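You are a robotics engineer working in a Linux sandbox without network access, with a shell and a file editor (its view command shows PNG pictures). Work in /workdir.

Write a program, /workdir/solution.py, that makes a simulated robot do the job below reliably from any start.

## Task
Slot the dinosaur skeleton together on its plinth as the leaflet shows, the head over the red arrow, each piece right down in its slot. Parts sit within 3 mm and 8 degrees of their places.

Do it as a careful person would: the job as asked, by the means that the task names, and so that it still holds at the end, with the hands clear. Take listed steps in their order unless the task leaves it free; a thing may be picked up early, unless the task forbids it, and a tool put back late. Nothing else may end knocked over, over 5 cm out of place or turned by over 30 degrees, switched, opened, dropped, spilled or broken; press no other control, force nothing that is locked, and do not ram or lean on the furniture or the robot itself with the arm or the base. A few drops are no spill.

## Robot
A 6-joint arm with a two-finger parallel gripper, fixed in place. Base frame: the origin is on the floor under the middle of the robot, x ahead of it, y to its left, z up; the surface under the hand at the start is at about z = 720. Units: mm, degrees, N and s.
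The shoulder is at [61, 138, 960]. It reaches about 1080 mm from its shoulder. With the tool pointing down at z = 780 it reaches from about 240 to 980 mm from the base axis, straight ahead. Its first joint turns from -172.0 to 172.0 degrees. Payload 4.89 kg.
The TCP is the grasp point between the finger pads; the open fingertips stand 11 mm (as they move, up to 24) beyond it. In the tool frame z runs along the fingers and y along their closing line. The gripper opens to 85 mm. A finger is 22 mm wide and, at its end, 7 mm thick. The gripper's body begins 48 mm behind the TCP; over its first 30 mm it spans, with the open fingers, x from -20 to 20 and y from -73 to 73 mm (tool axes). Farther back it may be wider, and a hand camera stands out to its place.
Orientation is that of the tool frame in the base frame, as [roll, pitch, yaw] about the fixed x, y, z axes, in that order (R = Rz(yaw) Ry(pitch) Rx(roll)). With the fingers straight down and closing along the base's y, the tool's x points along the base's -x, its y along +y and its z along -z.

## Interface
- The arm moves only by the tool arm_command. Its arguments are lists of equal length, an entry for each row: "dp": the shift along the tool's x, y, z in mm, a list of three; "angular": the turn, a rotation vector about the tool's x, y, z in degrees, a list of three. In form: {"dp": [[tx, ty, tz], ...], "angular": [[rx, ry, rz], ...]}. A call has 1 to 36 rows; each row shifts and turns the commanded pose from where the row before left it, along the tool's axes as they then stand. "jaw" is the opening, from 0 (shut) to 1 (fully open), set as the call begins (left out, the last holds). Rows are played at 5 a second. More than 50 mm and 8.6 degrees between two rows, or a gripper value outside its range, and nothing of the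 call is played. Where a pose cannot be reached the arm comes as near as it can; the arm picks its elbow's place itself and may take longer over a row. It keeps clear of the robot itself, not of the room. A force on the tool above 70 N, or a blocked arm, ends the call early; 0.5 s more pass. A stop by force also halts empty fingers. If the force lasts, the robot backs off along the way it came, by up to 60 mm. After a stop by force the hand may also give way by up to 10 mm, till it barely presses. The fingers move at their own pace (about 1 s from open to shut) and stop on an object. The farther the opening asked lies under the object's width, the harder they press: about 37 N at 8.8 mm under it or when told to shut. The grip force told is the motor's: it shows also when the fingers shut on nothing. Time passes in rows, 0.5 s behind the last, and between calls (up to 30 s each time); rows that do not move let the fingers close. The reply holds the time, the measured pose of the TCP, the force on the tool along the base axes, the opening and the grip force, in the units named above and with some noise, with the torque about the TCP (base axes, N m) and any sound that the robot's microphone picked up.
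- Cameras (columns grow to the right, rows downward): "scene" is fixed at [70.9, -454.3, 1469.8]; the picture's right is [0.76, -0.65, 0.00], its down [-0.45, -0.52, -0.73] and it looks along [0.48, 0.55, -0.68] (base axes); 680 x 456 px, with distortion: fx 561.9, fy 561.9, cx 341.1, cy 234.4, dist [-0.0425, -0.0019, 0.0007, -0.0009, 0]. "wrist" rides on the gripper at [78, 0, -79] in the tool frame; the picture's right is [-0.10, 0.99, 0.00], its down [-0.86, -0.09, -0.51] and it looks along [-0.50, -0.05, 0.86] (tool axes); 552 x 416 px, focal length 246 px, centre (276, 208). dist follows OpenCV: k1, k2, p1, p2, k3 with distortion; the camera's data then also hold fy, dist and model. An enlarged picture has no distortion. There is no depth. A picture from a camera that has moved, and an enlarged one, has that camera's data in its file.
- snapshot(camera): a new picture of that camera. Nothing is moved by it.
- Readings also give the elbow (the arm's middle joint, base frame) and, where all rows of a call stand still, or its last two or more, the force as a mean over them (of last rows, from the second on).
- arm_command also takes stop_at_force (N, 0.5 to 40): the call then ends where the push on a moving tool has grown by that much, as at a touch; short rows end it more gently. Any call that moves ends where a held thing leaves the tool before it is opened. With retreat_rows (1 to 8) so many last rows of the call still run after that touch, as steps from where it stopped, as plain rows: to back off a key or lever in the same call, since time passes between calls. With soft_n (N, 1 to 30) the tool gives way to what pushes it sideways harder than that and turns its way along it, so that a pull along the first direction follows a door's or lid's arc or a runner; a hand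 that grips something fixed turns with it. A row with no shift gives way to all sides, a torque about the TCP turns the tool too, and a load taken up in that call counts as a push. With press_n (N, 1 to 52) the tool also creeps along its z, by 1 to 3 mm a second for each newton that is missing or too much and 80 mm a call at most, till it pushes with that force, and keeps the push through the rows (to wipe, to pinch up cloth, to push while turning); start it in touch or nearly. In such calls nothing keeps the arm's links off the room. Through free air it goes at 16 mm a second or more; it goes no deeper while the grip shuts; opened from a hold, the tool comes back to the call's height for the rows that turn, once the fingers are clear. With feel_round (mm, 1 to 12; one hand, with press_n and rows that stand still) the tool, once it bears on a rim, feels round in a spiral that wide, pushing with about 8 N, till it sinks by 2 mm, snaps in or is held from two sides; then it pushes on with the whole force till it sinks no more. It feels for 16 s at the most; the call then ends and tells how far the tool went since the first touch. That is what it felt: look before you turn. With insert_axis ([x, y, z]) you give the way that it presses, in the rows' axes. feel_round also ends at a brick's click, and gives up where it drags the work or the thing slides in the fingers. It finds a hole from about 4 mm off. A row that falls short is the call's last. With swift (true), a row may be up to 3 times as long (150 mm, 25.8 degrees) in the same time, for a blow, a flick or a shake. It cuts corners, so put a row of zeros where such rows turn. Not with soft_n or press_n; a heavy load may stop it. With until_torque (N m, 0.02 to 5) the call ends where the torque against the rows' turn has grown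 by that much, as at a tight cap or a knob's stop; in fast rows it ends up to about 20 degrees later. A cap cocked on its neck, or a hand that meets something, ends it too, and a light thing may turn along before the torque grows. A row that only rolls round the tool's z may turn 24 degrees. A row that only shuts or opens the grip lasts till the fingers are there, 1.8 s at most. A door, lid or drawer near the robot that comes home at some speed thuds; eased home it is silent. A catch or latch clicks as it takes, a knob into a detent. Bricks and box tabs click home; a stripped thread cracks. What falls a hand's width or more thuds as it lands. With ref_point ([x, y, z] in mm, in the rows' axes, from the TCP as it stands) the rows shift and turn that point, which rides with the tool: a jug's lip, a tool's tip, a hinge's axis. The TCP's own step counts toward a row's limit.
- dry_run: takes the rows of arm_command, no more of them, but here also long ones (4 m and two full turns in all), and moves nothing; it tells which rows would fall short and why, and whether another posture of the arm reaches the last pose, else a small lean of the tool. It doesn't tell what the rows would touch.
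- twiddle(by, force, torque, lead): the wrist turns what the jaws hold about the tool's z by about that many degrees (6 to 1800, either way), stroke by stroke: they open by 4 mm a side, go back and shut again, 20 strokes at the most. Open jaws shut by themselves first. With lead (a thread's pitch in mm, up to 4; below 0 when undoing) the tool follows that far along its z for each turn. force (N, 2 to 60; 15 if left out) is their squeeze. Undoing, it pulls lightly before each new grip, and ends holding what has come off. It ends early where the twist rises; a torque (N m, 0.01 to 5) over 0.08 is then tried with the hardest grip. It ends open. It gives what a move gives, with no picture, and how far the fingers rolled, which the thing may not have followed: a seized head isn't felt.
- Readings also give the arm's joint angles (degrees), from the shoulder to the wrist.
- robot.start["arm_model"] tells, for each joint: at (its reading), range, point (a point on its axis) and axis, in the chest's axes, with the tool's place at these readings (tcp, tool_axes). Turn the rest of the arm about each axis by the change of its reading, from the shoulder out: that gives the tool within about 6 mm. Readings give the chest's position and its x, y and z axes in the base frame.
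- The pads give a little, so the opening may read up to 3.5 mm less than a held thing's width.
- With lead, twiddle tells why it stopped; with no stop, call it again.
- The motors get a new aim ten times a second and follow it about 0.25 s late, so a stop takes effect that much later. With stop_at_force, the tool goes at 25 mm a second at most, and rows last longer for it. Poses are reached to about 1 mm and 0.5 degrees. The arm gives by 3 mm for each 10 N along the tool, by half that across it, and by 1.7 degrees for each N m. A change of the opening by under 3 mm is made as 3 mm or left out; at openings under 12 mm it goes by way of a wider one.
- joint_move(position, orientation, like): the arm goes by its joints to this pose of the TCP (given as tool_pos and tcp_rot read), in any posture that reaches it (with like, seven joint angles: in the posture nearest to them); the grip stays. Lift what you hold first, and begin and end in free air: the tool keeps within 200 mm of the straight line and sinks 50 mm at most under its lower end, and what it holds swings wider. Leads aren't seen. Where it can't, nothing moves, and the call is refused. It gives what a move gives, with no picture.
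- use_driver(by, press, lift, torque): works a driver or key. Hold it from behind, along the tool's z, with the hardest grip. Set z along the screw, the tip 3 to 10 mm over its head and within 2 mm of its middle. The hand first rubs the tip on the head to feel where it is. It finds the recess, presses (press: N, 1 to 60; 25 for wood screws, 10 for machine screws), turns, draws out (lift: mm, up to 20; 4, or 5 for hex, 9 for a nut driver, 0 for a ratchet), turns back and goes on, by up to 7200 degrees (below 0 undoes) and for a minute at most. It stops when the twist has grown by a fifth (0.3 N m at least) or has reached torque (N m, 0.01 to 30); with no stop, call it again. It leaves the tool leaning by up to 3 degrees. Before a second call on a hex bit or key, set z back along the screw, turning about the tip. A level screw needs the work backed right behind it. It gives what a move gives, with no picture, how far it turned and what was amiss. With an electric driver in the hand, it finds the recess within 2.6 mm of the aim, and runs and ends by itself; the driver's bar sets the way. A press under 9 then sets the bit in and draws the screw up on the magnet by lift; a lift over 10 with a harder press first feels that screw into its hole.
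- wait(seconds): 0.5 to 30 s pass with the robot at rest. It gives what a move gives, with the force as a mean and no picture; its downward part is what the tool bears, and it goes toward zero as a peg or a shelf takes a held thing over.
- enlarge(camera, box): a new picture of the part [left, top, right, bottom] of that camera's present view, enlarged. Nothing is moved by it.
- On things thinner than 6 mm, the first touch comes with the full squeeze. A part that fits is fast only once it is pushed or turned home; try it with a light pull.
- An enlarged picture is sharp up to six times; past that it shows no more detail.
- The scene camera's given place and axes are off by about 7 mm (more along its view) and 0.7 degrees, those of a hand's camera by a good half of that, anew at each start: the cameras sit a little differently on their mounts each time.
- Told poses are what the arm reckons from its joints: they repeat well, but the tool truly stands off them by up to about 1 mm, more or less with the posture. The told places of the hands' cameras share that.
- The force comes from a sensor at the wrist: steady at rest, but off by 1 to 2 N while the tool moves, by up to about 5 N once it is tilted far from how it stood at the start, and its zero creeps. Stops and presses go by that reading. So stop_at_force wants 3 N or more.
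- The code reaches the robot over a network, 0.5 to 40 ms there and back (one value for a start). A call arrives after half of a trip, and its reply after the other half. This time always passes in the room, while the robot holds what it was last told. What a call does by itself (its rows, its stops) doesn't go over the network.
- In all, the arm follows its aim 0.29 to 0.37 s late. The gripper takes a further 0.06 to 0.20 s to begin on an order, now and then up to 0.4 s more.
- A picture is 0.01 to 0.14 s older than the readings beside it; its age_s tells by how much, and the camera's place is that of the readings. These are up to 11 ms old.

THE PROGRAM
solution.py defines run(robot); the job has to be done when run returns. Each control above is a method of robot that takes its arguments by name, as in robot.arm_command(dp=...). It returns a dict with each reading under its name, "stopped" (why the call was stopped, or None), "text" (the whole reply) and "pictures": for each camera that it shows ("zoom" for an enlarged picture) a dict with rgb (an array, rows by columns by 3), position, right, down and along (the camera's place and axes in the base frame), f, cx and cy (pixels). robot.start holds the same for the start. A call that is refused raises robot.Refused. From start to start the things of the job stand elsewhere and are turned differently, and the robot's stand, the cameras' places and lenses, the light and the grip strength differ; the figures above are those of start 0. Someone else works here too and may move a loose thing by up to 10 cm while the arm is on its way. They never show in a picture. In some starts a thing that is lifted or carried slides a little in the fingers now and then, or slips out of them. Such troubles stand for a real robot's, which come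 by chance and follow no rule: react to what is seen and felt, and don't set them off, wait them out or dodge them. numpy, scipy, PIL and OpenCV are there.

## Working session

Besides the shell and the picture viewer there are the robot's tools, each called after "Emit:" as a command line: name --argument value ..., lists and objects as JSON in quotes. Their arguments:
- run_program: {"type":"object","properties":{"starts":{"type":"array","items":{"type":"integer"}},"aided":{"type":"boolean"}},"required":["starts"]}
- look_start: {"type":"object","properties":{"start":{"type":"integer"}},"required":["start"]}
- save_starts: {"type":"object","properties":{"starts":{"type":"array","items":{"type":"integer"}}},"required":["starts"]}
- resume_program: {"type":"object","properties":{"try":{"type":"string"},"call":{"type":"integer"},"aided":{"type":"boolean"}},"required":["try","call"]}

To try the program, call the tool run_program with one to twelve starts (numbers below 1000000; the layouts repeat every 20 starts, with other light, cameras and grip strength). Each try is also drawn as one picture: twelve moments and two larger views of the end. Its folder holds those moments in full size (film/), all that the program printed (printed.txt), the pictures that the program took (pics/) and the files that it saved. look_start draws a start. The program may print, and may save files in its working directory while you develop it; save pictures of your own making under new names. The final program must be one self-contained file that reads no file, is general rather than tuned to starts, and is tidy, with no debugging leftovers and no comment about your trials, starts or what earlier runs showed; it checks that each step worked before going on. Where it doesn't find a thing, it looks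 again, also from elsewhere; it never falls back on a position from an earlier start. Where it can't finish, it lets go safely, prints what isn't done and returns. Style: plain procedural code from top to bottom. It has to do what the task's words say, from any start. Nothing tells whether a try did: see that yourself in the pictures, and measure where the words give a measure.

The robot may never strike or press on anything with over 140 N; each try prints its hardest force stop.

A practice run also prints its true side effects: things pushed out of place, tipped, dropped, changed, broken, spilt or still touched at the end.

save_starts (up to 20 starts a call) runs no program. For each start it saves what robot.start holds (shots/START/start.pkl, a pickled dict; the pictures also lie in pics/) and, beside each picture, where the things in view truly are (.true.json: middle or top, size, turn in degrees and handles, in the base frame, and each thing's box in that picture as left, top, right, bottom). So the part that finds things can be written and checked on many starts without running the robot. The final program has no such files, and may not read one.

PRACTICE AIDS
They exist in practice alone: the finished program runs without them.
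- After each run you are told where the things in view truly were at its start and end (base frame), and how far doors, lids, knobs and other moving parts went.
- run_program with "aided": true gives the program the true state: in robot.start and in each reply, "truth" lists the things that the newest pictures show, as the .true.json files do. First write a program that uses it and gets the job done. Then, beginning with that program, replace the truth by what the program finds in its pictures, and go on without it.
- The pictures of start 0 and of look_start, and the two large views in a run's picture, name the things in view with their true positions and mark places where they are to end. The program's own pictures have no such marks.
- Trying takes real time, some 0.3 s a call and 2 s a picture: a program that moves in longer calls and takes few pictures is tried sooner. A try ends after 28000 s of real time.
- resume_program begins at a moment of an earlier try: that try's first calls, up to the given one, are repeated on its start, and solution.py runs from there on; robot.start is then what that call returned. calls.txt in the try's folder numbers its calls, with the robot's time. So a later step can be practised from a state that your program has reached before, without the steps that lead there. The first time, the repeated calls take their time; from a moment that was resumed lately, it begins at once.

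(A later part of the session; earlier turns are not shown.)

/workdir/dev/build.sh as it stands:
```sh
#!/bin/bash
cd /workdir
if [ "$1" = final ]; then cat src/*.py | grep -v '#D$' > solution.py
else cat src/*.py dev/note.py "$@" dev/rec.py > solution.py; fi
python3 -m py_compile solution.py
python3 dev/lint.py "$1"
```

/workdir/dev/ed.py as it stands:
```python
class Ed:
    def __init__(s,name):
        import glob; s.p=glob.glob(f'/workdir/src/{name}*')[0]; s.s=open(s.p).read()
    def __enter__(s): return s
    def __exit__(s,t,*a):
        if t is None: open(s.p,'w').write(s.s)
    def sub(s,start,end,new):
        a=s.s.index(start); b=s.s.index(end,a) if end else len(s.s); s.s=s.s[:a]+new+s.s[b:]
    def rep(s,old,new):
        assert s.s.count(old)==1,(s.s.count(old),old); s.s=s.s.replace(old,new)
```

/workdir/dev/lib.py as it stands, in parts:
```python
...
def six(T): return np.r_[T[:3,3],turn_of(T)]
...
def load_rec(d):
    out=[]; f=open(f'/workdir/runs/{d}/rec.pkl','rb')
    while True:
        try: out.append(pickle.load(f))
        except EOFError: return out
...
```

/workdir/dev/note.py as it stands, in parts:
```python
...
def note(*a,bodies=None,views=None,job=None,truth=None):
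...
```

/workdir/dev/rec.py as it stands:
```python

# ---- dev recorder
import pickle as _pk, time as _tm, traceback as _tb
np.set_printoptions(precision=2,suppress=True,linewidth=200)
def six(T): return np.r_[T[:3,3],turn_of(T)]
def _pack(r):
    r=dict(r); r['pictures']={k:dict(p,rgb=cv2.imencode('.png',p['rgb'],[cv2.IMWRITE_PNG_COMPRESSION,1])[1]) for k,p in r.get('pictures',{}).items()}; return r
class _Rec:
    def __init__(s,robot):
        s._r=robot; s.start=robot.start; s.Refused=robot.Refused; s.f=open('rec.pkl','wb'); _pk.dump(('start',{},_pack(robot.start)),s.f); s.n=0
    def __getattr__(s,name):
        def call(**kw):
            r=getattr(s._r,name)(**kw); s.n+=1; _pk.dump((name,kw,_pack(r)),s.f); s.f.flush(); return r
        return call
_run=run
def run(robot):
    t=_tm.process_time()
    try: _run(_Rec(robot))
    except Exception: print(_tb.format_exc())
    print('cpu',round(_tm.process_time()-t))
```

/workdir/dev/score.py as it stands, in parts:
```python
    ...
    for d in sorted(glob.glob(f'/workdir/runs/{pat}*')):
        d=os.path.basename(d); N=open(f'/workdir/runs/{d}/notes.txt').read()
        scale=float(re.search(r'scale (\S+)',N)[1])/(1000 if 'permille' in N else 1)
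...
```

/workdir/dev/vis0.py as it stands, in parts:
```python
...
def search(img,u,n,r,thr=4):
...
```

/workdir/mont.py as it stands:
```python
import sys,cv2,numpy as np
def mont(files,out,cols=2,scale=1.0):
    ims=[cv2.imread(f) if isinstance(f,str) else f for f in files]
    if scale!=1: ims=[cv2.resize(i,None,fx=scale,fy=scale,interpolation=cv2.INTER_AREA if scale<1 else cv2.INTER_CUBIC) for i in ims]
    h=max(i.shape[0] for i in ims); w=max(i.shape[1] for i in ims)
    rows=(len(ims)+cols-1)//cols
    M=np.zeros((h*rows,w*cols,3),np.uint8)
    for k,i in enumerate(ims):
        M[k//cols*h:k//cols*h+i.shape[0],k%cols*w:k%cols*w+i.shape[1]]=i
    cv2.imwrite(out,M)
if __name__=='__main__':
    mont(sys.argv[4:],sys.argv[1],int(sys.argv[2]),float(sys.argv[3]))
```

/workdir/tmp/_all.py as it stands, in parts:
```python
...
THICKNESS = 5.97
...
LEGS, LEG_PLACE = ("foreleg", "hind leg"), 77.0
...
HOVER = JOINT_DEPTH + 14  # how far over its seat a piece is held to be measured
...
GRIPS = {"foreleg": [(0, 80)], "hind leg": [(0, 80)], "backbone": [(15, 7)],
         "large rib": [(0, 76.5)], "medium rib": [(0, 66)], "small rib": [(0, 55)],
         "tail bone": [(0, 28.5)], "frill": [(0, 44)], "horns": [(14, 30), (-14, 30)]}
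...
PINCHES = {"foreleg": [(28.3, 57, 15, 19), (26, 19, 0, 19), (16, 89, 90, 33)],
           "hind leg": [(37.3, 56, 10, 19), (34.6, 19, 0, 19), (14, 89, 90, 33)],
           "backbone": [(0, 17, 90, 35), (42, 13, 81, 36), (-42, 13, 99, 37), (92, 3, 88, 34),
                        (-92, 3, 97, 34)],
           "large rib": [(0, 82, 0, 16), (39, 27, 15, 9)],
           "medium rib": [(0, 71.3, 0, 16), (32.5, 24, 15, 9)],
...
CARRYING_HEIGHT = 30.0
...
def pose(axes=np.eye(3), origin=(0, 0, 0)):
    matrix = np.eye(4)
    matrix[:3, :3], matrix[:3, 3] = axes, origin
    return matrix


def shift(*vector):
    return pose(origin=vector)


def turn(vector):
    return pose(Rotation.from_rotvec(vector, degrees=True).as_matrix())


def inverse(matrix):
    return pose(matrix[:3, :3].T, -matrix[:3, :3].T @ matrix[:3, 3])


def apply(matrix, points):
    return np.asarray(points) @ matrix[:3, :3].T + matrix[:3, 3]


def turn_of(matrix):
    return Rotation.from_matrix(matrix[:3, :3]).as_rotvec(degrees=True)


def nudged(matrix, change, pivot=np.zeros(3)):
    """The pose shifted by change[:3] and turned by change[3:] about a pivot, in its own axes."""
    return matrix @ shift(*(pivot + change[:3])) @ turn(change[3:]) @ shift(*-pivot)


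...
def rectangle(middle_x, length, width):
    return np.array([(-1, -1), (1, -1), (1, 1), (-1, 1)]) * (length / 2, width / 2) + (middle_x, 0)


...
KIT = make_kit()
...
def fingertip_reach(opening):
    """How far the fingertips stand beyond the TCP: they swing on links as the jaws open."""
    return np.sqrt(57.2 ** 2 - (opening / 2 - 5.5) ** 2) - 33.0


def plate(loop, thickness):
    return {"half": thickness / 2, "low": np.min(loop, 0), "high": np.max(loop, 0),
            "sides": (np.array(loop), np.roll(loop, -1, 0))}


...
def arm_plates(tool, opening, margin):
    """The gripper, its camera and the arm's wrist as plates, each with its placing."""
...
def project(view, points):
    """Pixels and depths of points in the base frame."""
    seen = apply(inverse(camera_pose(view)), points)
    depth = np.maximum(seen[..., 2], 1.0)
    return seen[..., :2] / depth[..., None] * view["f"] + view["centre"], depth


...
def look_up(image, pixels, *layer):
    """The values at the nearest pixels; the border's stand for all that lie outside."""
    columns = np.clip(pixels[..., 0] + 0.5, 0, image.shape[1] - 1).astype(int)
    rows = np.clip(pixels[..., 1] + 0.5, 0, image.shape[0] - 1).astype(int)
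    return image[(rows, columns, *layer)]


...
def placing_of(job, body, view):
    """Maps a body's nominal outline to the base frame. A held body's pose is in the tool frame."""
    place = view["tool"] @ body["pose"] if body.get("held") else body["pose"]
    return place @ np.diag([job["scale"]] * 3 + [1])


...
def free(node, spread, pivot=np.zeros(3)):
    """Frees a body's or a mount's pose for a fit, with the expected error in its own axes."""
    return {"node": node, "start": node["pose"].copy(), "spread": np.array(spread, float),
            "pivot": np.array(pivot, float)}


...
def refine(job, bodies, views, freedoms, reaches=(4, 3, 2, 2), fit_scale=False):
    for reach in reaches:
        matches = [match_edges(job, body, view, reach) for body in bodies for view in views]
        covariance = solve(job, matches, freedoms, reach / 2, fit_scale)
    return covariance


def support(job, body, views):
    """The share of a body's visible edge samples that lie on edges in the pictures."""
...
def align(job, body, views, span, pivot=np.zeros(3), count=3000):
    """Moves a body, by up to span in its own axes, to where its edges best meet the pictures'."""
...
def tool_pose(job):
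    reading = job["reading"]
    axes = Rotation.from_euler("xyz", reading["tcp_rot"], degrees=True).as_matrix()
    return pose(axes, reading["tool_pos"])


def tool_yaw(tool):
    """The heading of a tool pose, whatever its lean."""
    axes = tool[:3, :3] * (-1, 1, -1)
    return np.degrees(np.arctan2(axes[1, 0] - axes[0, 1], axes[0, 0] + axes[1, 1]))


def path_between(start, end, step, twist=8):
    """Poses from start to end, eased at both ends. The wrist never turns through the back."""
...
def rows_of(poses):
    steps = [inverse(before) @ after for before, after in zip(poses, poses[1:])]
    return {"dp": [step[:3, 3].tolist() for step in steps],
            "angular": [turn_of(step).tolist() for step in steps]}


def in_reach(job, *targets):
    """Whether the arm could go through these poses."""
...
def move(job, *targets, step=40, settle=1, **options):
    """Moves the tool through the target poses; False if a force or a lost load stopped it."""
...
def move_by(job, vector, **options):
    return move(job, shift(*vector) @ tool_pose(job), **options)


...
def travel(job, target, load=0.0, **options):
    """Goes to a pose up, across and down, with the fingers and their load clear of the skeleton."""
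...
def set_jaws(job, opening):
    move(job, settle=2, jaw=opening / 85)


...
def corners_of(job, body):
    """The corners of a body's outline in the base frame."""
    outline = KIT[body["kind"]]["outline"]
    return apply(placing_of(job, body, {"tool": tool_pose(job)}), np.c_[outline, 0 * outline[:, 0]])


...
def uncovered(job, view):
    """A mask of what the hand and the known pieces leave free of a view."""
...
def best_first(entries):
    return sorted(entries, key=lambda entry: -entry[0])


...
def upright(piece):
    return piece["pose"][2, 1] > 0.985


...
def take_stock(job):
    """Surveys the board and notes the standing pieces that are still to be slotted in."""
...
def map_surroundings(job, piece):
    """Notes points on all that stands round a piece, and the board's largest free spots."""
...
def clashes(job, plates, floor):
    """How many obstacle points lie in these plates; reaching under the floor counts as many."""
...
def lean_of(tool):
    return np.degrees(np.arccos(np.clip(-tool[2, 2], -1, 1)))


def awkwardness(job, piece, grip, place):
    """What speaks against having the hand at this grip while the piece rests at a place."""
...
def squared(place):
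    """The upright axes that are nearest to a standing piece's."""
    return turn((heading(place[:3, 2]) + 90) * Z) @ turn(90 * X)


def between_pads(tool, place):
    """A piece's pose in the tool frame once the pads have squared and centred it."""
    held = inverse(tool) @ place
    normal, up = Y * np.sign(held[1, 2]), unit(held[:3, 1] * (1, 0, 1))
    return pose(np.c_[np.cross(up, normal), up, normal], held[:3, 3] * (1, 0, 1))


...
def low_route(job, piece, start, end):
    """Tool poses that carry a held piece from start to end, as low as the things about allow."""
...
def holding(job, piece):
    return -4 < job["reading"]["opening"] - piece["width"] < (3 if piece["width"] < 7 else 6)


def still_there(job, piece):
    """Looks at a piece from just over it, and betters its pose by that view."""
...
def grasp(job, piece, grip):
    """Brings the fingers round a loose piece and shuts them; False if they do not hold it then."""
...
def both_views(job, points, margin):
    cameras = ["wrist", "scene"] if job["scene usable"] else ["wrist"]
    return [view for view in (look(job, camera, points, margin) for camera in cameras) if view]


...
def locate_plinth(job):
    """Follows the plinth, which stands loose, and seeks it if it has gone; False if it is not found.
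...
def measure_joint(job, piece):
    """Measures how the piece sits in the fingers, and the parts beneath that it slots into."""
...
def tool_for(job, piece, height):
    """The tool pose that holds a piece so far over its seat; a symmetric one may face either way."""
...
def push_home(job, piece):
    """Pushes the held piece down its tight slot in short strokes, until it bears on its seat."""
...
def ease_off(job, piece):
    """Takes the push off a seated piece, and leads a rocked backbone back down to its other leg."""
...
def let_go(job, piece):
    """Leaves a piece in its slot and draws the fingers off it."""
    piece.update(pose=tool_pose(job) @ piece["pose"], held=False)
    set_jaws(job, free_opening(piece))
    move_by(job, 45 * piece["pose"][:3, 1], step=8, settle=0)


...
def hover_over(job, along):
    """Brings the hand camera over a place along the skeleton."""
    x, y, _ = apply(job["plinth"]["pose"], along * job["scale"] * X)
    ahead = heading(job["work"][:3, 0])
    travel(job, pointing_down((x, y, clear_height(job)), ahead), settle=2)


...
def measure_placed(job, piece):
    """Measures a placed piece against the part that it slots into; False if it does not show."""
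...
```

```bash
cd /workdir && cat runs/028*/notes.txt runs/030*/notes.txt | grep ' joint ' | sed -E 's/^[0-9]+ joint //' | awk -F'[][]' '{split($2,a," "); m=(a[1]>a[2])?a[1]:a[2]; n=(a[1]<a[2])?a[1]:a[2]; print n, m, $1, $4}' | sort -n | head -12; echo; cat runs/028*/notes.txt runs/030*/notes.txt | grep ' seen ' | awk '{print $3,$4}' | sort -n | head -5;  cat runs/028*/notes.txt runs/030*/notes.txt | grep ' plinth \[' | awk -F'[][]' '{print $2}' | sort -n | head -4; grep -h -E ' plan | inspect ' runs/030_start{7,9}/notes.txt | grep -v 'plan 0.00' | grep -v -E ' (89|90)\.[0-9]+ ' | cut -c1-150
```

```text
0.00 0.00 backbone  0.00 0.00 0.00 0.00 0.00 0.00
0.28 0.85 hind leg  -0.09 -0.06 0.09 0.25 -0.01 -0.02
0.44 0.92 hind leg  0.02 -0.03 0.02 0.04 -0.03 0.04
0.48 0.79 horns  0.11 0.53 0.10 -0.26 -0.04 -0.30
0.50 0.94 hind leg  0.25 -0.03 -0.30 0.18 0.04 0.05
0.51 0.87 foreleg  -0.36 -0.30 0.09 -0.32 0.05 -0.22
0.52 0.92 backbone  0.84 0.51 0.34 -0.22 0.11 -0.25
0.53 0.93 foreleg  0.88 -5.51 0.32 0.15 0.05 0.45
0.54 0.91 backbone  0.75 1.39 0.59 -0.17 0.19 -0.24
0.55 0.91 tail bone  0.42 0.76 0.07 -0.11 0.00 0.22
0.58 0.80 backbone  -1.08 0.19 -0.01 0.11 0.07 -0.16
0.58 0.83 backbone  -0.66 0.01 -0.08 -0.44 -0.26 0.18

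0.65 2.49
0.66 1.38
0.69 0.51
0.70 0.53
0.72 0.66
0.72 0.97
0.75 0.94
0.76 0.88
0.78 0.91
72 inspect hind leg 0.76 0.86 [-50.87 256.16 3.12 -0.09 -127.25 -127.10]
101 inspect backbone 0.77 0.77 [119.66 39.68 31.83 68.97 -68.84 -69.57]
101 plan 0.90 False 5.97 22 lean 0.00 0.63 yaw -94.68 -94.63 [-0.51 -15.49 173.68]
167 inspect large rib 0.80 0.84 [-48.02 -358.77 2.70 0.25 -127.53 -126.94]
199 inspect large rib 0.76 0.83 [-50.34 188.53 2.50 0.23 -127.33 -127.10]
240 inspect medium rib 0.76 0.27 [-50.29 -285.54 1.37 88.02 -0.71 -0.49]
268 inspect medium rib 0.75 0.72 [-48.82 -292.81 10.69 49.49 0.16 0.28]
268 plan 3.12 False 5.97 22 lean 48.80 29.06 yaw 6.91 -4.79 [-10.70 32.80 202.53]
393 inspect tail bone 0.80 0.86 [-49.57 222.67 1.54 -0.43 127.22 127.23]
632 inspect frill 0.83 0.79 [90.08 -298.22 2.77 -0.38 -127.06 -126.92]
672 inspect horns 0.80 0.43 [-206.98 -34.49 5.68 64.68 64.63 72.41]
698 inspect horns 0.79 0.30 [-207.47 -27.97 0.91 65.47 65.67 71.22]
44 inspect foreleg 0.81 0.92 [-49.66 -219.61 3.31 0.10 127.17 127.27]
72 inspect hind leg 0.78 0.93 [-48.41 253.67 2.86 0.15 127.14 127.34]
100 inspect backbone 0.78 0.86 [116.80 43.47 29.24 65.58 75.33 74.90]
100 plan 0.82 False 5.97 22 lean 0.00 0.29 yaw -75.61 96.51 [0.50 -15.27 172.35]
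110 inspect backbone 0.78 0.86 [115.83 43.65 28.95 65.43 75.54 75.03]
110 plan 0.82 False 5.97 22 lean 0.00 0.32 yaw -75.37 96.51 [0.51 -15.25 172.35]
197 inspect large rib 0.75 0.92 [-49.96 -353.22 3.18 -0.09 -127.21 -127.34]
258 inspect medium rib 0.71 0.89 [-49.88 -286.46 3.02 -0.17 -127.22 -127.32]
349 inspect tail bone 0.82 0.92 [-48.00 220.23 2.72 -0.42 -127.24 -127.12]
```

```bash
cd /workdir && cat > /tmp/e.py <<'EOF'
import sys; sys.path.insert(0,'/workdir/dev')
from ed import Ed
with Ed('20') as e:
    e.rep('''def unit(vectors):''','''def gap_between(first, second):
    """How much two poses differ: millimetres of shift and degrees of turn together."""
    step = inverse(first) @ second
    return np.linalg.norm([*step[:3, 3], *turn_of(step)])


def unit(vectors):''')
    e.rep('''STEEPEST_LEAN =''','''# How a piece may be put down to be taken anew: cost, tilt from lying flat, and roll in its plane.
# It stands, rights itself, lies flat, or falls flat.
RESTING_POSTURES = ((0, 90, 0), (8, 90, 20), (8, 90, -20), (15, 0, 0), (15, 180, 0), (25, 50, 90),
                    (25, 50, -90), (25, 50, 180), (25, 130, 90), (25, 130, -90), (25, 130, 180))
STEEPEST_LEAN =''')
with Ed('40') as e:
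    e.rep('''        poses += path[::-len(path) // 6][::-1]
''','''        poses += [path[(len(path) - 1) * third // 3] for third in (1, 2, 3)]
''')
    e.rep('''    """Moves the tool through the target poses; False if a force or a lost load stopped it."""''',
          '''    """Moves the tool through the target poses; False if it was stopped or fell short."""''')
    e.rep('''        if job["reading"]["stopped"]:
''','''        if job["reading"]["stopped"] or "out of reach" in job["reading"]["text"]:
            if not job["reading"]["stopped"]: note("SHORT", [l for l in job["reading"]["text"].split("\\n") if "out of reach" in l])  #D
''')
with Ed('60') as e:
    e.rep('''        if look_again:
            take_stock(job)''','''        if look_again:
            hover_over(job, 0)
            locate_plinth(job)
            take_stock(job)''')
    e.rep('(1 - 0.12 * off_board)','(1 - 0.15 * off_board)')
with Ed('70') as e:
    e.sub('def face_grips','def low_route','''def pinches_of(kind):
    mirrored = [(-x, y, -angle, width) for x, y, angle, width in PINCHES[kind] if x]
    return PINCHES[kind] + (mirrored if kind != "backbone" else [])


def face_grips(job, piece):
    """The grips on a piece's faces; with those from its top it can be slotted in.

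    A backbone that lies flat, with room beneath, is tipped up by the lower finger as the jaws shut.
    """
    kind, place, scale, openings = piece["kind"], piece["pose"], job["scale"], (22, 13)
    short = np.degrees(np.arccos(min(place[2, 1], 1))) - STEEPEST_LEAN + 1
    if kind == "backbone" and 0 < short < 40:
        tipping = np.array([0, 0, 0, short * np.sign(place[2, 2]), 0, 0])
        place, openings = nudged(place, tipping, -12 * scale * Y), (22 + 1.4 * short,)
    axes = squared(place) if upright(piece) else pose(place[:3, :3])
    holds = list(product(GRIPS[kind], (0, -15, 15, -30, 30), [True]))
    holds += product([pinch[:2] for pinch in pinches_of(kind)], range(-180, 180, 20), [False])
    grips = []
    for (point, lean, final), way, opening in product(holds, (1, -1), openings):
        tool = (shift(*apply(place, np.append(point, 0) * scale)) @ axes @ turn(lean * Z)
                @ pose(np.c_[way * X, way * Z, -Y]) @ shift(0, 0, -fingertip_reach(THICKNESS)))
        depth = ((KIT[kind]["outline"] - point) @ turn(lean * Z)[:2, 1]).max() * scale
        if depth < 60:
            grips.append({"held": inverse(tool) @ piece["pose"], "final": final, "width": THICKNESS,
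                          "opening": opening, "approach": depth + 10,
                          "cost": (abs(lean) / 10 if final else 8) + 4 * (opening < 22)})
    return grips


def edge_grips(job, piece):
    """The pinches on a fallen piece's edges, with the pads' low corners at its lower face."""
    scale, normal, grips = job["scale"], np.copysign(1, piece["pose"][2, 2]) * Z, []
    leans = (0, 20, -20, 35, -35, 48, -48, 65, -65, 85, -85)
    for (x, y, angle, width), lean, way in product(pinches_of(piece["kind"]), leans, (1, -1)):
        closing = way * apply(turn(angle * Z), X)
        fingers = apply(turn(lean * closing), -normal)
        side = np.cross(closing, fingers)
        side *= np.copysign(1, side @ normal)
        tips = np.array([x, y, 0]) * scale + min(abs(lean) / 3.5, 10) * side * (1, 1, 0)
        tips += (11 * side @ normal - 2.3) * normal
        tool = pose(np.c_[np.cross(closing, fingers), closing, fingers], tips)
        grips.append({"held": inverse(tool @ shift(0, 0, -fingertip_reach(width * scale))),
                      "final": False, "width": width * scale, "approach": 30,
                      "opening": min(width * scale + 11, 85), "cost": 8 + abs(x) / 20})
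    return grips


def held_pose(tool, piece, grip):
    """A loose piece's pose in the tool frame once the jaws have shut on it."""
    if grip["width"] == THICKNESS:
        return between_pads(tool, piece["pose"])
    return inverse(tool) @ piece["pose"]


def resting_places(job, kind):
    """Where a piece can be put down for a better grip, each with a cost.

    A cross piece goes on a free spot. The backbone is too long for that: it is laid across the legs.
    """
    shape, scale = KIT[kind], job["scale"]
    spots, axes, yaws = job["spots"], pose(job["work"][:3, :3]), range(0, 360, 45)
    if kind == "backbone":
        spots = [np.mean([apply(placing_of(job, leg, None), KIT[leg["kind"]]["high"][1] * Y)
                          for leg in job["skeleton"][1:3]], 0)]
        axes, yaws = pose(job["plinth"]["pose"][:3, :3]), (0, 180)
    places = []
    for (cost, tilt, roll), yaw, spot in product(RESTING_POSTURES, yaws, spots):
        posture = axes @ turn(yaw * Z) @ turn(tilt * X) @ turn(roll * Z)
        x, y, _ = apply(posture, shape["face"].mean(0))
        bearing = np.array([x, y, apply(posture, shape["edges"][:, 0])[:, 2].min()]) * scale
        if kind != "backbone" or tilt % 180 == 0:
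            places.append((cost, shift(*(spot - bearing)) @ posture))
    return places


def cheapest(options, extra_cost, count):
    """The cheapest few of some (cost, option) pairs once an extra cost is added to each."""
    found = []
    for cost, option in sorted(options, key=lambda entry: entry[0]):
        if sum(other <= cost for other, _ in found) < count:
            found.append((cost + extra_cost(option), option))
    return [entry for entry in sorted(found, key=lambda entry: entry[0])[:count] if entry[0] < 150]


def grip_plans(job, piece):
    """Grips on a loose piece, the best first; each has a resting place unless it is final."""
    def cost_of(grip):
        tool = piece["pose"] @ inverse(grip["held"])
        failures = sum(gap_between(tool, other) < 10 for other in job["failed grips"])
        return 12 * failures + awkwardness(job, piece, grip, piece["pose"])

    grips = [(grip["cost"], grip) for grip in face_grips(job, piece) + edge_grips(job, piece)]
    places, plans = resting_places(job, piece["kind"]), []
    for cost, grip in cheapest(grips, cost_of, 8 if upright(piece) else 60):
        ends = [(0, None)] if grip["final"] else cheapest(
            places, lambda place: awkwardness(job, piece, grip, place), 3)
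        plans += [(cost + extra, dict(grip, place=place)) for extra, place in ends]
    return cheapest(plans, lambda plan: 0, 40)


def plan_grip(job, piece):
    """The best grip on a loose piece that the arm can reach, with its route; None if there is none."""
    map_surroundings(job, piece)
    lift = max(job["work"][2, 3] + CARRYING_HEIGHT - corners_of(job, piece)[:, 2].min(), 12)
    for _c, grip in grip_plans(job, piece):
        tool = piece["pose"] @ inverse(grip["held"])
        carried = dict(piece, pose=held_pose(tool, piece, grip), width=grip["width"])
        if grip["final"]:
            end = tool_for(job, carried, HOVER)
        else:
            end = shift(0, 0, CARRYING_HEIGHT) @ grip["place"] @ inverse(carried["pose"])
        note("plan", _c, grip["final"], grip["width"], grip["opening"], "lean", lean_of(tool), lean_of(end), "yaw", tool_yaw(tool), tool_yaw(end), apply(inverse(job["work"]), end[:3, 3]))  #D
        if in_reach(job, tool, end, shift(0, 0, -HOVER) @ end):
            for route in low_routes(job, carried, shift(0, 0, lift) @ tool, end):
                if in_reach(job, tool, *route):
                    return dict(grip, tool=tool, lift=lift, route=route)
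    return None


''')
    e.sub('def low_route','# ---------------------------------------------------------------- taking','''def low_routes(job, piece, start, end):
    """Routes that carry a held piece from start to end as low as the things about allow, best first."""
    shape, scale, board = KIT[piece["kind"]], job["scale"], job["work"][2, 3]
    size, middle = shape["high"] - shape["low"], (shape["high"] + shape["low"]) / 2
    load = plate(rectangle(0, *(size * scale + 14)) + middle * scale, THICKNESS + 12)
    outline = apply(piece["pose"], np.insert(shape["outline"] * scale, 2, 0, 1))

    def crowding(tool):
        plates = arm_plates(tool, piece["width"], 4) + [(load, tool @ piece["pose"])]
        return clashes(job, plates, board)

    def at_height(tool, height):
        return shift(0, 0, board + height - apply(tool, outline)[:, 2].min()) @ tool

    def in_lane(tool, lane):
        across = apply(inverse(job["work"]) @ tool, outline)[:, 0].mean()
        return shift(*(lane - across) * job["work"][:3, 0]) @ tool

    ways = [[start, pose(start[:3, :3], end[:3, 3]), end]]
    ways += [[start, in_lane(tool, lane), in_lane(end, lane), in_lane(end, max(lane, -115)), end]
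             for lane in LANES for tool in (start, pose(end[:3, :3], start[:3, 3]))]
    routes = []
    for way in ways:
        cost, poses, allowed = 0, [start], crowding(start)
        for first, last in zip(way, way[1:]):
            path = path_between(*(at_height(tool, CARRYING_HEIGHT) for tool in (first, last)), 9, 3)
            rise = max(start[2, 3] - path[0][2, 3], 0) if first is start else 0
            for tool in path:
                while crowding(shift(0, 0, rise) @ tool) > allowed and rise < 200:
                    rise += 6
            corners = [at_height(tool, CARRYING_HEIGHT + rise) for tool in (first, last)]
            cost += len(path) * (1 + rise / 30) ** 2
            cost += 20 * sum(map(crowding, path_between(poses[-1], corners[0], 30)))
            poses, allowed = poses + corners, crowding(corners[1])
        routes.append((-cost, [tool for before, tool in zip(poses, poses[1:] + [end])
                               if gap_between(before, tool) > 0.5 or tool is end]))
    note("route", [-c for c, _ in routes])  #D
    return [route for _, route in best_first(routes)]


''')
    e.rep('''    travel(job, grip["tool"] @ back, settle=2, jaw=grip["opening"] / 85)
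    if not still_there(job, piece):
        return False
''','''    if not (travel(job, grip["tool"] @ back, settle=2, jaw=grip["opening"] / 85)
            and still_there(job, piece)):
        job["failed grips"].append(grip["tool"])
        return False
''')
    e.rep('''    if grip["pinch"]:
        swing''','''    if grip["width"] > THICKNESS:
        swing''')
    e.sub('''    held = grip["held"] if grip["pinch"]''','''    note("lift"''','''    if not grasp(job, piece, grip):
        return False
    rest = piece["pose"]
    piece.update(pose=held_pose(tool_pose(job), piece, grip), held=True)
    move_by(job, grip["lift"] * Z, step=8)
    carry(job, piece, grip["route"])
''')
    e.rep('''def fetch(''','''def carry(job, piece, route):
    """Follows a route with the held piece; where that is barred, it goes over everything."""
    if holding(job, piece) and not move(job, *route, settle=2) and holding(job, piece):
        travel(job, route[-1], load=110, settle=2)


def fetch(''')
with Ed('80') as e:
    e.rep('''        ease_off(job, backbone)
        set_jaws(job, 20)''','''        ease_off(job, backbone)
        move_by(job, (home - tool_pose(job))[:3, 3] * (1, 1, 0))
        note("  centred", (tool_pose(job) - home)[:3, 3], job["reading"]["force"])  #D
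        set_jaws(job, 20)''')
    e.sub('def measure_joint','def joint_of','''def measure_joint(job, piece, doubt):
    """Measures how the piece sits in the fingers, and the parts beneath that it slots into.

    It may have slid by doubt times the usual. False if one of them does not show.
    """
    bearers = job["skeleton"][1:3] if piece["kind"] == "backbone" else job["skeleton"][3:4]
    bodies, corners = [piece] + bearers, corners_of(job, piece)
    views = both_views(job, np.vstack([corners, corners - 35 * Z]), 20)
    pads, before = apply(inverse(piece["pose"]), 15 * Z), [body["pose"] for body in bodies]
    align(job, piece, views[-1:], doubt * np.array([5, 5, 0, 0, 0, 8]), pads, 3000 * doubt)
    freedoms = [free(piece, [3, 3, 0.3, 0.3, 0.15, 3], pads)]
    freedoms += [free(body, [0.5, 0.2, 0.3, 0.8, 0.15, 0.15]) for body in bearers]
    refine(job, bodies, views, freedoms, (6, 4, 3, 2, 2))
    for b, b0 in zip(bodies, before): note("joint", b["kind"], [support(job, b, [v]) for v in views], six(inverse(b0) @ b["pose"]))  #D
    note(None, bodies=bodies, views=views, job=job)  #D
    if all(shows(job, body, views) for body in bodies):
        return True
    for body, place in zip(bodies, before):
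        body["pose"] = place
    return False


''')
    e.sub('''    for _ in range(3):
        if not (holding''','''        move(job, tool_for(job, piece, HOVER), step=5''','''    enter = enter_plinth if piece["kind"] in LEGS else enter_joint
    for attempt in range(1, 5):
        if not (holding(job, piece) and locate_plinth(job)):
            break
        job["idle force"] = np.array(job["reading"]["force"])
        if measure_joint(job, piece, attempt) and enter(job, piece):
            push_home(job, piece)
            ease_off(job, piece)
            let_go(job, piece)
            return True
''')
    e.rep('''    return max(support(job, piece, [view]) for view in views) > 0.45
''','''    return shows(job, piece, views)
''')
    e.rep('''def carry_along(''','''def shows(job, body, views):
    return any(support(job, body, [view]) > 0.5 for view in views)


def carry_along(''')
    e.rep('''        if not measure_placed(job, piece):
            return False''','''        if not (measure_placed(job, piece) or locate_plinth(job) and measure_placed(job, piece)):
            return False''')
with Ed('70') as e:
    e.rep('''        pixels, shows = project(view, ground)[0], uncovered(job, view)
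        dark = dark + look_up(shows * (saturation < 0.3) * (value < 0.45), pixels)
        seen = seen + look_up(shows, pixels)''','''        pixels, clear = project(view, ground)[0], uncovered(job, view)
        dark = dark + look_up(clear * (saturation < 0.3) * (value < 0.45), pixels)
        seen = seen + look_up(clear, pixels)''')
    e.rep('    shows = support(job, seen','    there = support(job, seen'); e.rep('    return shows\n','    return there\n')
with Ed('90') as e:
    e.rep('''    if grip["pinch"]:
''','''    if not grip["final"]:
''')
    e.rep('''        move(job, *low_route(job, piece, tool_pose(job), over), settle=2)
''','''        carry(job, piece, low_routes(job, piece, tool_pose(job), over)[0])
''')
EOF
python3 /tmp/e.py && cat > dev/x3.py <<'EOF'

# ---- dev: inject drops while carrying
_carry=carry; _DROP={'rng':None,'n':{}}
DROP_P=0.6
def carry(job,piece,route):
    if _DROP['rng'] is None: _DROP['rng']=np.random.default_rng(int(abs(job['work'][:3,3].sum())*1000)+SEED)
    rng=_DROP['rng']; key=len(job['skeleton'])
    if holding(job,piece) and key not in _DROP['n']:
        _DROP['n'][key]=1
        if rng.random()<DROP_P:
            poses=[tool_pose(job)]
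            for t in route: poses+=path_between(poses[-1],t,40)
            k=0 if rng.random()<0.4 else rng.integers(1,len(poses)+1)
            part=poses[:k+1]
            for first in range(0,len(part)-1,36): job['reading']=job['robot'].arm_command(**rows_of(part[first:first+37]))
            note('DROP',piece['kind'],k,len(poses),apply(inverse(job['work']),corners_of(job,piece)).min(0))
            move(job,shift(*rng.normal(0,2,3))@tool_pose(job)@turn(rng.normal(0,2,3)),jaw=0.16,settle=2); set_jaws(job,0)
            return
    _carry(job,piece,route)
SEED=0
EOF
dev/build.sh dev/x3.py && rm -rf tmp/src_031 && cp -r src tmp/src_031; python3 - <<'EOF'
exec(open('/workdir/dev/lib.py').read())
print(KIT['backbone']['face'].mean(0))
o=KIT['backbone']['outline']; m=cv2.moments(o.astype(np.float32)); print(m['m10']/m['m00'],m['m01']/m['m00'])
for k in KIT:
    o=KIT[k]['outline']; m=cv2.moments(o.astype(np.float32)); print(k,KIT[k]['face'].mean(0),round(m['m10']/m['m00'],1),round(m['m01']/m['m00'],1))
EOF
```

```text
[46.87  0.34  0.  ]
15.00600685959542 1.8641001554358083
backbone [46.87  0.34  0.  ] 15.0 1.9
foreleg [ 3.5  57.99  0.  ] -0.0 58.0
hind leg [ 3.88 60.59  0.  ] -0.0 60.9
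large rib [ 2.79 49.18  0.  ] 0.0 47.6
medium rib [ 2.99 41.71  0.  ] -0.0 40.6
small rib [ 3.05 34.93  0.  ] -0.0 33.4
tail bone [ 1.59 19.21  0.  ] 0.0 18.5
frill [ 3.06 34.45  0.  ] -0.0 33.4
horns [-0.41 23.92  0.  ] -0.0 23.9
plinth [10.46  2.92  0.  ] 0.0 0.0
```

```bash
cd /workdir && cat > /tmp/e.py <<'EOF'
import sys; sys.path.insert(0,'/workdir/dev')
from ed import Ed
with Ed('20') as e:
    e.rep('''    points = np.random.default_rng(0).uniform(shape["low"], shape["high"], (1500, 2))
''','''    evenly = np.outer(np.arange(1500), (0.7548777, 0.5698403)) % 1
    points = shape["low"] + evenly * (shape["high"] - shape["low"])
''')
EOF
python3 /tmp/e.py; dev/build.sh dev/x3.py && rm -rf tmp/src_031 && cp -r src tmp/src_031; python3 - <<'EOF'
exec(open('/workdir/dev/lib.py').read())
print([(KIT[k]['face'].mean(0)[:2],len(KIT[k]['face'])) for k in KIT])
EOF
```

```text
[(array([15.56,  2.75]), 150), (array([ 0.38, 59.38]), 150), (array([-1.01, 62.12]), 150), (array([-0.89, 49.95]), 150), (array([-0.76, 42.35]), 150), (array([-0.89, 35.32]), 150), (array([ 0.34, 19.16]), 150), (array([ 0.7, 33.8]), 150), (array([-0.1 , 22.98]), 150), (array([-2.09,  0.74]), 150)]
```

Emit:
run_program --starts '[3,4,6,17]' --aided true

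```text
start 3: the program ran to its end; ended at 1199 s after 709 calls; force stops 0; side effects: none; picture: runs/031_start3/film.png
truly, at the start (base frame, mm): hind leg piece middle [614.0, 68.0, 772.0], turned -92.0 degrees; foreleg piece middle [597.0, -314.0, 772.0], turned 88.0 degrees; backbone middle [765.0, -73.0, 752.0], turned 88.0 degrees; small rib middle [618.0, 162.0, 753.0], turned -93.0 degrees; medium rib middle [594.0, -377.0, 759.0], turned 88.0 degrees; large rib middle [617.0, 131.0, 764.0], turned -92.0 degrees; large rib middle [592.0, -440.0, 764.0], turned 88.0 degrees; medium rib middle [621.0, 225.0, 759.0], turned 88.0 degrees; small rib middle [599.0, -283.0, 753.0], turned 88.0 degrees; tail bone middle [615.0, 99.0, 740.0], turned 88.0 degrees; tail bone middle [619.0, 194.0, 740.0], turned 88.0 degrees; tail bone middle [593.0, -408.0, 740.0], turned 89.0 degrees; neck frill middle [723.0, -390.0, 754.0], turned 88.0 degrees; horn piece middle [595.0, -346.0, 747.0], turned -93.0 degrees
truly, at the end (base frame, mm): hind leg piece middle [540.0, -53.0, 775.0], turned -103.0 degrees; foreleg piece middle [508.0, -200.0, 776.0], turned 77.0 degrees; backbone middle [530.0, -101.0, 830.0], turned -101.0 degrees; medium rib middle [608.0, -445.0, 759.0], turned 89.0 degrees; large rib middle [607.0, -509.0, 764.0], turned 89.0 degrees; small rib middle [610.0, -350.0, 753.0], turned 89.0 degrees; tail bone middle [616.0, 36.0, 740.0], turned 89.0 degrees; tail bone middle [608.0, -472.0, 740.0], turned 89.0 degrees; neck frill middle [737.0, -454.0, 754.0], turned 89.0 degrees; horn piece middle [608.0, -409.0, 747.0], turned -91.0 degrees; leaflet middle [986.0, -212.0, 843.0], turned -89.0 degrees; black work board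 middle [654.0, -172.0, 722.0], turned -91.0 degrees; dinosaur plinth middle [524.0, -128.0, 728.0], turned -103.0 degrees
Not slotted in: backbone, large rib, large rib, medium rib, medium rib, small rib, small rib, tail bone, tail bone, tail bone, frill, horns
cpu 591

start 4: the program ran to its end; ended at 1028 s after 621 calls; force stops 0; side effects: dino plinth tipped; dino plinth on the floor; dino hind on the floor; dino fore on the floor; dino spine on the floor; dino rib4 on the floor; picture: runs/031_start4/film.png
truly, at the start (base frame, mm): hind leg piece middle [600.0, 233.0, 780.0], turned 94.0 degrees; foreleg piece middle [632.0, -235.0, 780.0], turned 94.0 degrees; backbone middle [768.0, 39.0, 756.0], turned 104.0 degrees; small rib middle [598.0, 266.0, 760.0], turned 94.0 degrees; medium rib middle [636.0, -301.0, 766.0], turned 94.0 degrees; large rib middle [604.0, 167.0, 772.0], turned 94.0 degrees; large rib middle [616.0, -363.0, 770.0], turned 88.0 degrees; medium rib middle [593.0, 332.0, 766.0], turned 94.0 degrees; small rib middle [630.0, -202.0, 760.0], turned 94.0 degrees; tail bone middle [602.0, 200.0, 746.0], turned 94.0 degrees; tail bone middle [596.0, 299.0, 746.0], turned 94.0 degrees; tail bone middle [639.0, -334.0, 746.0], turned 94.0 degrees; neck frill middle [773.0, -299.0, 761.0], turned 94.0 degrees; horn piece middle [633.0, -268.0, 753.0], turned 94.0 degrees; dinosaur plinth middle [666.0, -14.0, 733.0], turned -86.0 degrees; black work board middle [661.0, -14.0, 727.0], turned -86.0 degrees
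truly, at the end (base frame, mm): backbone middle [262.0, -204.0, 29.0], turned -139.0 degrees; small rib middle [604.0, 235.0, 760.0], turned 93.0 degrees; medium rib middle [636.0, -333.0, 766.0], turned 93.0 degrees; large rib middle [600.0, -7.0, 769.0], turned -87.0 degrees; medium rib middle [601.0, 300.0, 766.0], turned 93.0 degrees; small rib middle [630.0, -233.0, 761.0], turned 93.0 degrees; tail bone middle [608.0, 173.0, 746.0], turned 93.0 degrees; tail bone middle [603.0, 272.0, 746.0], turned 93.0 degrees; tail bone middle [637.0, -361.0, 746.0], turned 93.0 degrees; neck frill middle [772.0, -333.0, 761.0], turned 93.0 degrees; horn piece middle [632.0, -295.0, 753.0], turned 93.0 degrees; black work board middle [664.0, -43.0, 727.0], turned -87.0 degrees; leaflet middle [961.0, 35.0, 847.0], turned -80.0 degrees
Not slotted in: large rib, medium rib, medium rib, small rib, small rib, tail bone, tail bone, tail bone, frill, horns
cpu 429

start 6: the program ran to its end; ended at 1502 s after 1032 calls; force stops 0; side effects: dino plinth tipped; dino plinth on the floor; dino hind on the floor; dino fore on the floor; picture: runs/031_start6/film.png
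truly, at the start (base frame, mm): hind leg piece middle [498.0, 286.0, 779.0], turned 91.0 degrees; foreleg piece middle [502.0, -167.0, 779.0], turned 91.0 degrees; backbone middle [663.0, 68.0, 756.0], turned 98.0 degrees; small rib middle [497.0, 318.0, 761.0], turned 91.0 degrees; medium rib middle [503.0, -231.0, 766.0], turned 91.0 degrees; large rib middle [498.0, 223.0, 771.0], turned 91.0 degrees; large rib middle [503.0, -294.0, 771.0], turned 91.0 degrees; medium rib middle [497.0, 382.0, 766.0], turned 91.0 degrees; small rib middle [502.0, -135.0, 761.0], turned 91.0 degrees; tail bone middle [498.0, 254.0, 747.0], turned 91.0 degrees; tail bone middle [497.0, 350.0, 747.0], turned 91.0 degrees; tail bone middle [503.0, -262.0, 747.0], turned 91.0 degrees; neck frill middle [634.0, -237.0, 762.0], turned 91.0 degrees; horn piece middle [501.0, -199.0, 754.0], turned 88.0 degrees
truly, at the end (base frame, mm): hind leg piece middle [-354.0, 1372.0, 55.0], turned -165.0 degrees; foreleg piece middle [-214.0, 1436.0, 37.0], turned -163.0 degrees; backbone middle [-275.0, 1354.0, 61.0], turned 24.0 degrees; small rib middle [499.0, 310.0, 761.0], turned 90.0 degrees; medium rib middle [502.0, -239.0, 766.0], turned 90.0 degrees; large rib middle [604.0, 28.0, 728.0], turned -172.0 degrees; large rib middle [523.0, -13.0, 769.0], turned 137.0 degrees; medium rib middle [501.0, 378.0, 766.0], turned 90.0 degrees; small rib middle [501.0, -136.0, 761.0], turned 90.0 degrees; tail bone middle [499.0, 249.0, 747.0], turned 90.0 degrees; tail bone middle [500.0, 346.0, 747.0], turned 90.0 degrees; tail bone middle [502.0, -267.0, 747.0], turned 90.0 degrees; neck frill middle [634.0, -242.0, 762.0], turned 90.0 degrees; horn piece middle [500.0, -203.0, 754.0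], turned 88.0 degrees; black work board middle [543.0, 39.0, 729.0], turned -90.0 degrees; leaflet middle [846.0, -36.0, 849.0], turned -85.0 degrees
Not slotted in: large rib, large rib, medium rib, medium rib, small rib, small rib, tail bone, tail bone, tail bone, frill, horns
cpu 704

start 17: the program ran to its end; ended at 908 s after 589 calls; force stops 1, the hardest at 70 N; side effects: none; picture: runs/031_start17/film.png
truly, at the start (base frame, mm): hind leg piece middle [544.0, -403.0, 781.0], turned 92.0 degrees; foreleg piece middle [540.0, -268.0, 781.0], turned 92.0 degrees; backbone middle [695.0, 8.0, 757.0], turned 82.0 degrees; small rib middle [526.0, 243.0, 761.0], turned 92.0 degrees; medium rib middle [542.0, -336.0, 767.0], turned 92.0 degrees; large rib middle [528.0, 142.0, 773.0], turned 92.0 degrees; large rib middle [527.0, 209.0, 773.0], turned 92.0 degrees; medium rib middle [528.0, 330.0, 764.0], turned 89.0 degrees; small rib middle [539.0, -235.0, 761.0], turned 92.0 degrees; tail bone middle [528.0, 175.0, 747.0], turned 92.0 degrees; tail bone middle [525.0, 276.0, 747.0], turned -86.0 degrees; tail bone middle [543.0, -369.0, 747.0], turned 92.0 degrees; neck frill middle [680.0, -340.0, 762.0], turned 92.0 degrees; horn piece middle [539.0, -302.0, 754.0], turned 92.0 degrees; dinosaur plinth middle [583.0, -45.0, 734.0], turned -88.0 degrees; black work board middle [578.0, -45.0, 728.0], turned -88.0 degrees
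truly, at the end (base frame, mm): hind leg piece middle [466.0, -2.0, 784.0], turned 85.0 degrees; foreleg piece middle [453.0, -163.0, 784.0], turned 85.0 degrees; backbone middle [464.0, -70.0, 842.0], turned -98.0 degrees; small rib middle [526.0, 242.0, 761.0], turned 91.0 degrees; medium rib middle [542.0, -337.0, 767.0], turned 92.0 degrees; large rib middle [527.0, 135.0, 773.0], turned 92.0 degrees; large rib middle [527.0, 208.0, 773.0], turned 92.0 degrees; medium rib middle [528.0, 329.0, 764.0], turned 89.0 degrees; small rib middle [539.0, -236.0, 761.0], turned 92.0 degrees; tail bone middle [528.0, 174.0, 747.0], turned 91.0 degrees; tail bone middle [525.0, 275.0, 747.0], turned -87.0 degrees; tail bone middle [543.0, -370.0, 747.0], turned 92.0 degrees; neck frill middle [681.0, -341.0, 762.0], turned 92.0 degrees; horn piece middle [540.0, -303.0, 754.0], turned 92.0 degrees; leaflet middle [858.0, -25.0, 847.0], turned -89.0 degrees; black work board middle [579.0, -46.0, 728.0], turned -88.0 degrees
Not slotted in: backbone, large rib, large rib, medium rib, medium rib, small rib, small rib, tail bone, tail bone, tail bone, frill, horns
cpu 649
```

```bash
cd /workdir && cat > dev/ev.py <<'EOF'
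# merged timeline: key notes and true movements of the plinth, board and leaflet
exec(open('/workdir/dev/lib.py').read())
import re
d=sys.argv[1]; lo=int(sys.argv[2]) if len(sys.argv)>2 else 0; hi=int(sys.argv[3]) if len(sys.argv)>3 else 10**6
pat=sys.argv[4] if len(sys.argv)>4 else 'DROP|inspect|plan|grip |lift|SHORT|down|CHECK|touch|inhand'
rec=load_rec(d); out=[]; last={}
for n,(name,kw,r) in enumerate(rec):
    t=r.get('truth') or []; t=t['things'] if isinstance(t,dict) else t
    for o in t:
        if any(k in o['name'] for k in('plinth','board','leaflet')):
            c=np.array(o['centre']); k=o['name'].split()[-1]
            if k in last and np.linalg.norm(c-last[k])>3: out.append((n-.5,f"{n} ** {k} moved {c-last[k]} {name} {r.get('tool_pos')} {r.get('tcp_rot')}")); last[k]=c
            last.setdefault(k,c)
prev=None
for l in open(f'/workdir/runs/{d}/notes.txt'):
    if re.search(pat,l):
        l=re.sub(r'(\d\d)\.\d\d',r'\1',l.rstrip())[:150]
        if ' plan ' in l and prev and ' plan ' in prev: out.pop(); l+=' +'
        out.append((int(l.split()[0]),l)); prev=l
for n,l in sorted(out,key=lambda e:e[0]):
    if lo<=n<=hi: print(l)
EOF
python3 dev/ev.py 031_start3 0 330; echo; python3 dev/ev.py 031_start17 0 330
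```

```text
44 inspect foreleg 0.89 0.94 [-45 -207 2.74 89 -0.00 -0.01]
44 plan 0.00 True 5.97 22 lean 0.00 0.14 yaw -2.54 -2.54 [-0.32 -73 147]
50 grip 5.60 33 [-0.50 0.90 -0.20] [0.29 0.20 -0.16 0.10 -0.00 -0.34]
52 lift 5.60 [0.15 -73 147]
69 CHECK foreleg [0.08 -0.11 0.08] [-0.12 0.04 -0.00] [0.94 0.95]
73 inspect hind leg 0.88 0.87 [-46 175 2.42 -0.01 -127 -127]
73 plan 0.00 True 5.97 22 lean 0.00 0.17 yaw -2.51 -2.55 [-0.18 73 147]
79 grip 5.60 33 [-0.20 0.90 0.10] [-0.51 0.64 0.05 0.10 -0.00 -0.01]
81 DROP hind leg 4 9 [-48 77 29]
83 lift 5.60 [-3.04 79 131]
114 inhand [0.78 0.98] [-0.34 0.84 -0.40 0.02 0.00 0.12]
116 down [0.35 -0.05 1.10] [-0.08 -0.00 0.00] [0.70 1.40 0.10]
122 inspect hind leg 0.88 0.90 [69 297 -0.25 0.10 -126 -127]
122 plan 0.00 True 5.97 22 lean 0.00 0.24 yaw -2.34 -2.60 [0.03 74 147]
128 grip 5.60 33 [0.10 1.10 0.10] [-0.20 -0.31 -0.14 0.10 -0.10 0.16]
130 lift 5.60 [0.21 73 147]
147 CHECK hind leg [0.01 0.07 -0.06] [0.24 0.01 -0.02] [0.95 0.97]
151 inspect backbone 0.80 0.86 [110 45 29 69 69 69]
151 plan 0.90 True 5.97 22 lean 0.00 0.14 yaw -92 87 [0.23 -14 166]
157 grip 5.60 33 [-0.20 0.70 0.70] [0.18 -0.01 0.35 0.10 0.00 0.08]
158 DROP backbone 0 57 [110 -153 30]
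160 lift 5.60 [111 60 87]
165 ** plinth moved [  3. -92.   0.] arm_command [651.6, -123.4, 884.5] [-179.4, -0.3, -92.8]
165 ** board moved [  6. -63.   0.] arm_command [651.6, -123.4, 884.5] [-179.4, -0.3, -92.8]
183   regrip 5.60 [0.20 0.80 0.20]
197   regrip 5.60 [1.80 0.40 -0.10]
198 ** plinth moved [ 3. 11.  0.] arm_command [670.3, -124.5, 864.6] [179.7, -0.5, -100.3]
211   regrip 5.60 [0.50 1.00 0.50]
225   regrip 0.00 [0.10 1.20 0.00]
235   regrip 5.60 [0.90 0.30 0.70]
236 ** plinth moved [3. 6. 0.] arm_command [644.6, -259.2, 865.8] [179.9, -0.1, -102.0]
249   regrip 5.60 [1.20 0.90 0.70]
259 inspect backbone 0.80 0.38 [13 -83 114 72 -81 -71]
285 ** leaflet moved [50. 11.  0.] arm_command [846.8, -159.3, 912.3] [179.8, 0.4, 177.6]
290 inspect backbone 0.62 0.56 [234 -113 21 -51 46 -79]
296 inspect backbone 0.62 0.46 [230 -50 19 -90 -86 60]
300 inspect backbone 0.61 0.51 [23 4.95 94 69 66 59]
304 inspect backbone 0.57 0.33 [-148 -92 26 72 -70 -67]

44 inspect foreleg 0.85 0.85 [-48 -222 3.60 89 -0.06 0.15]
44 plan 0.00 True 5.97 22 lean 0.00 0.08 yaw 1.51 1.45 [-0.09 -79 153]
50 grip 6.10 39 [-0.10 -0.40 0.30] [0.08 0.23 -0.17 0.20 -0.40 0.01]
52 lift 6.10 [-0.48 -78 153]
70 CHECK foreleg [0.01 -0.05 0.07] [-0.05 -0.10 -0.19] [0.95 0.96]
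74 inspect hind leg 0.88 0.92 [-48 -357 3.17 0.04 -127 -127]
74 plan 0.00 True 5.97 22 lean 0.00 0.09 yaw 1.52 1.45 [0.07 79 153]
80 grip 6.10 39 [-0.10 -0.10 0.60] [0.76 0.11 0.25 0.20 -0.20 -0.08]
82 DROP hind leg 30 31 [-46 78 48]
84 lift 6.40 [4.71 74 156]
95 ** plinth moved [-4. 17.  0.] arm_command [588.3, 43.4, 869.3] [178.9, -2.3, -179.0]
96 ** plinth moved [  3. -13.  12.] arm_command [590.7, 33.1, 888.8] [-179.8, -1.8, -178.4]
99 ** plinth moved [ -2. -28. 129.] arm_command [583.0, -42.9, 1044.1] [-179.8, 0.1, -178.6]
105 ** plinth moved [-2.  1. -3.] snapshot None None
110 ** plinth moved [-65.  44.  38.] arm_command [519.6, -0.3, 1083.5] [-180.0, 0.2, -179.8]
120 ** plinth moved [-2.  0. -3.] enlarge None None
121 ** plinth moved [-78. 296.   0.] arm_command [426.7, 298.5, 1083.5] [179.7, -0.1, -145.3]
132 ** plinth moved [ -31. -586.   -2.] arm_command [426.9, -298.5, 1084.9] [-179.8, 0.2, 145.1]
143 ** plinth moved [-166.  762.   -3.] arm_command [220.2, 471.7, 1084.7] [179.6, 0.1, -115.3]
154 ** plinth moved [  -6. -123.   -1.] arm_command [221.5, 354.0, 1084.3] [-179.9, 0.0, -131.3]
154 SHORT [out of reach, approached as far as the arm can: row 4 (row 4: the arm would meet the robot's body; short by 16.0 mm and 2.0 degrees)]
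165 ** plinth moved [ 363. -364. -161.] arm_command [603.1, 34.3, 888.6] [-179.8, -1.4, 177.3]
168 ** plinth moved [46. 40. -3.] arm_command [654.9, 253.0, 906.8] [-179.6, -1.8, 177.4]
170 inhand [0.24 0.15] [-14 0.79 0.18 -0.83 6.01 -6.61]
172 down [-0.21 -0.42 -4.24] [0.16 0.06 0.18] [-0.10 -0.10 0.30]
178 inspect hind leg 0.88 0.14 [79 312 -4.27 6.96 -122 -127]
231 inspect hind leg 0.83 0.66 [41 122 35 88 -11 27]
231 plan 0.10 True 5.97 22 lean 24 0.00 yaw 11 1.49 [-59 -172 153]
237 grip 6.10 38 [1.40 -0.70 0.20] [-0.45 0.12 0.02 -0.06 0.11 -0.33]
238 ** plinth moved [-1. -1.  8.] arm_command [577.2, 72.2, 868.5] [-178.3, 24.4, -167.7]
239 ** plinth moved [-212.  -93.  -11.] arm_command [430.9, -163.2, 858.5] [179.5, -0.5, -178.5]
240 lift 6.10 [-58 -172 154]
271 CHECK hind leg [-0.23 0.22 0.03] [-0.37 0.09 0.06] [0.94 0.95]
302 inspect backbone 0.82 0.73 [133 51 3.66 -137 -114 0.38]
302 plan 26 False 38 49 lean 35 35 yaw 71 87 [-143 -106 170]
308   touch True [0.16 0.35 3.48 -0.24 0.04 0.01] [0.00 -2.00 -0.70]
310 grip 38 40 [-0.40 -2.00 -0.60] [-0.29 -0.31 0.85 -0.14 0.04 0.01]
311 DROP backbone 0 26 [65 -153 29]
313 lift 38 [135 4.14 49]
315 inhand [0.85 0.66] [-0.69 -0.31 -0.07 -0.10 -0.32 0.09]
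317 down [143 60 -44] [4.17 1.12 8.43] [1.00 -2.10 -0.30]
325 inspect backbone 0.82 0.22 [-10 -1.40 66 -127 -117 12]
```

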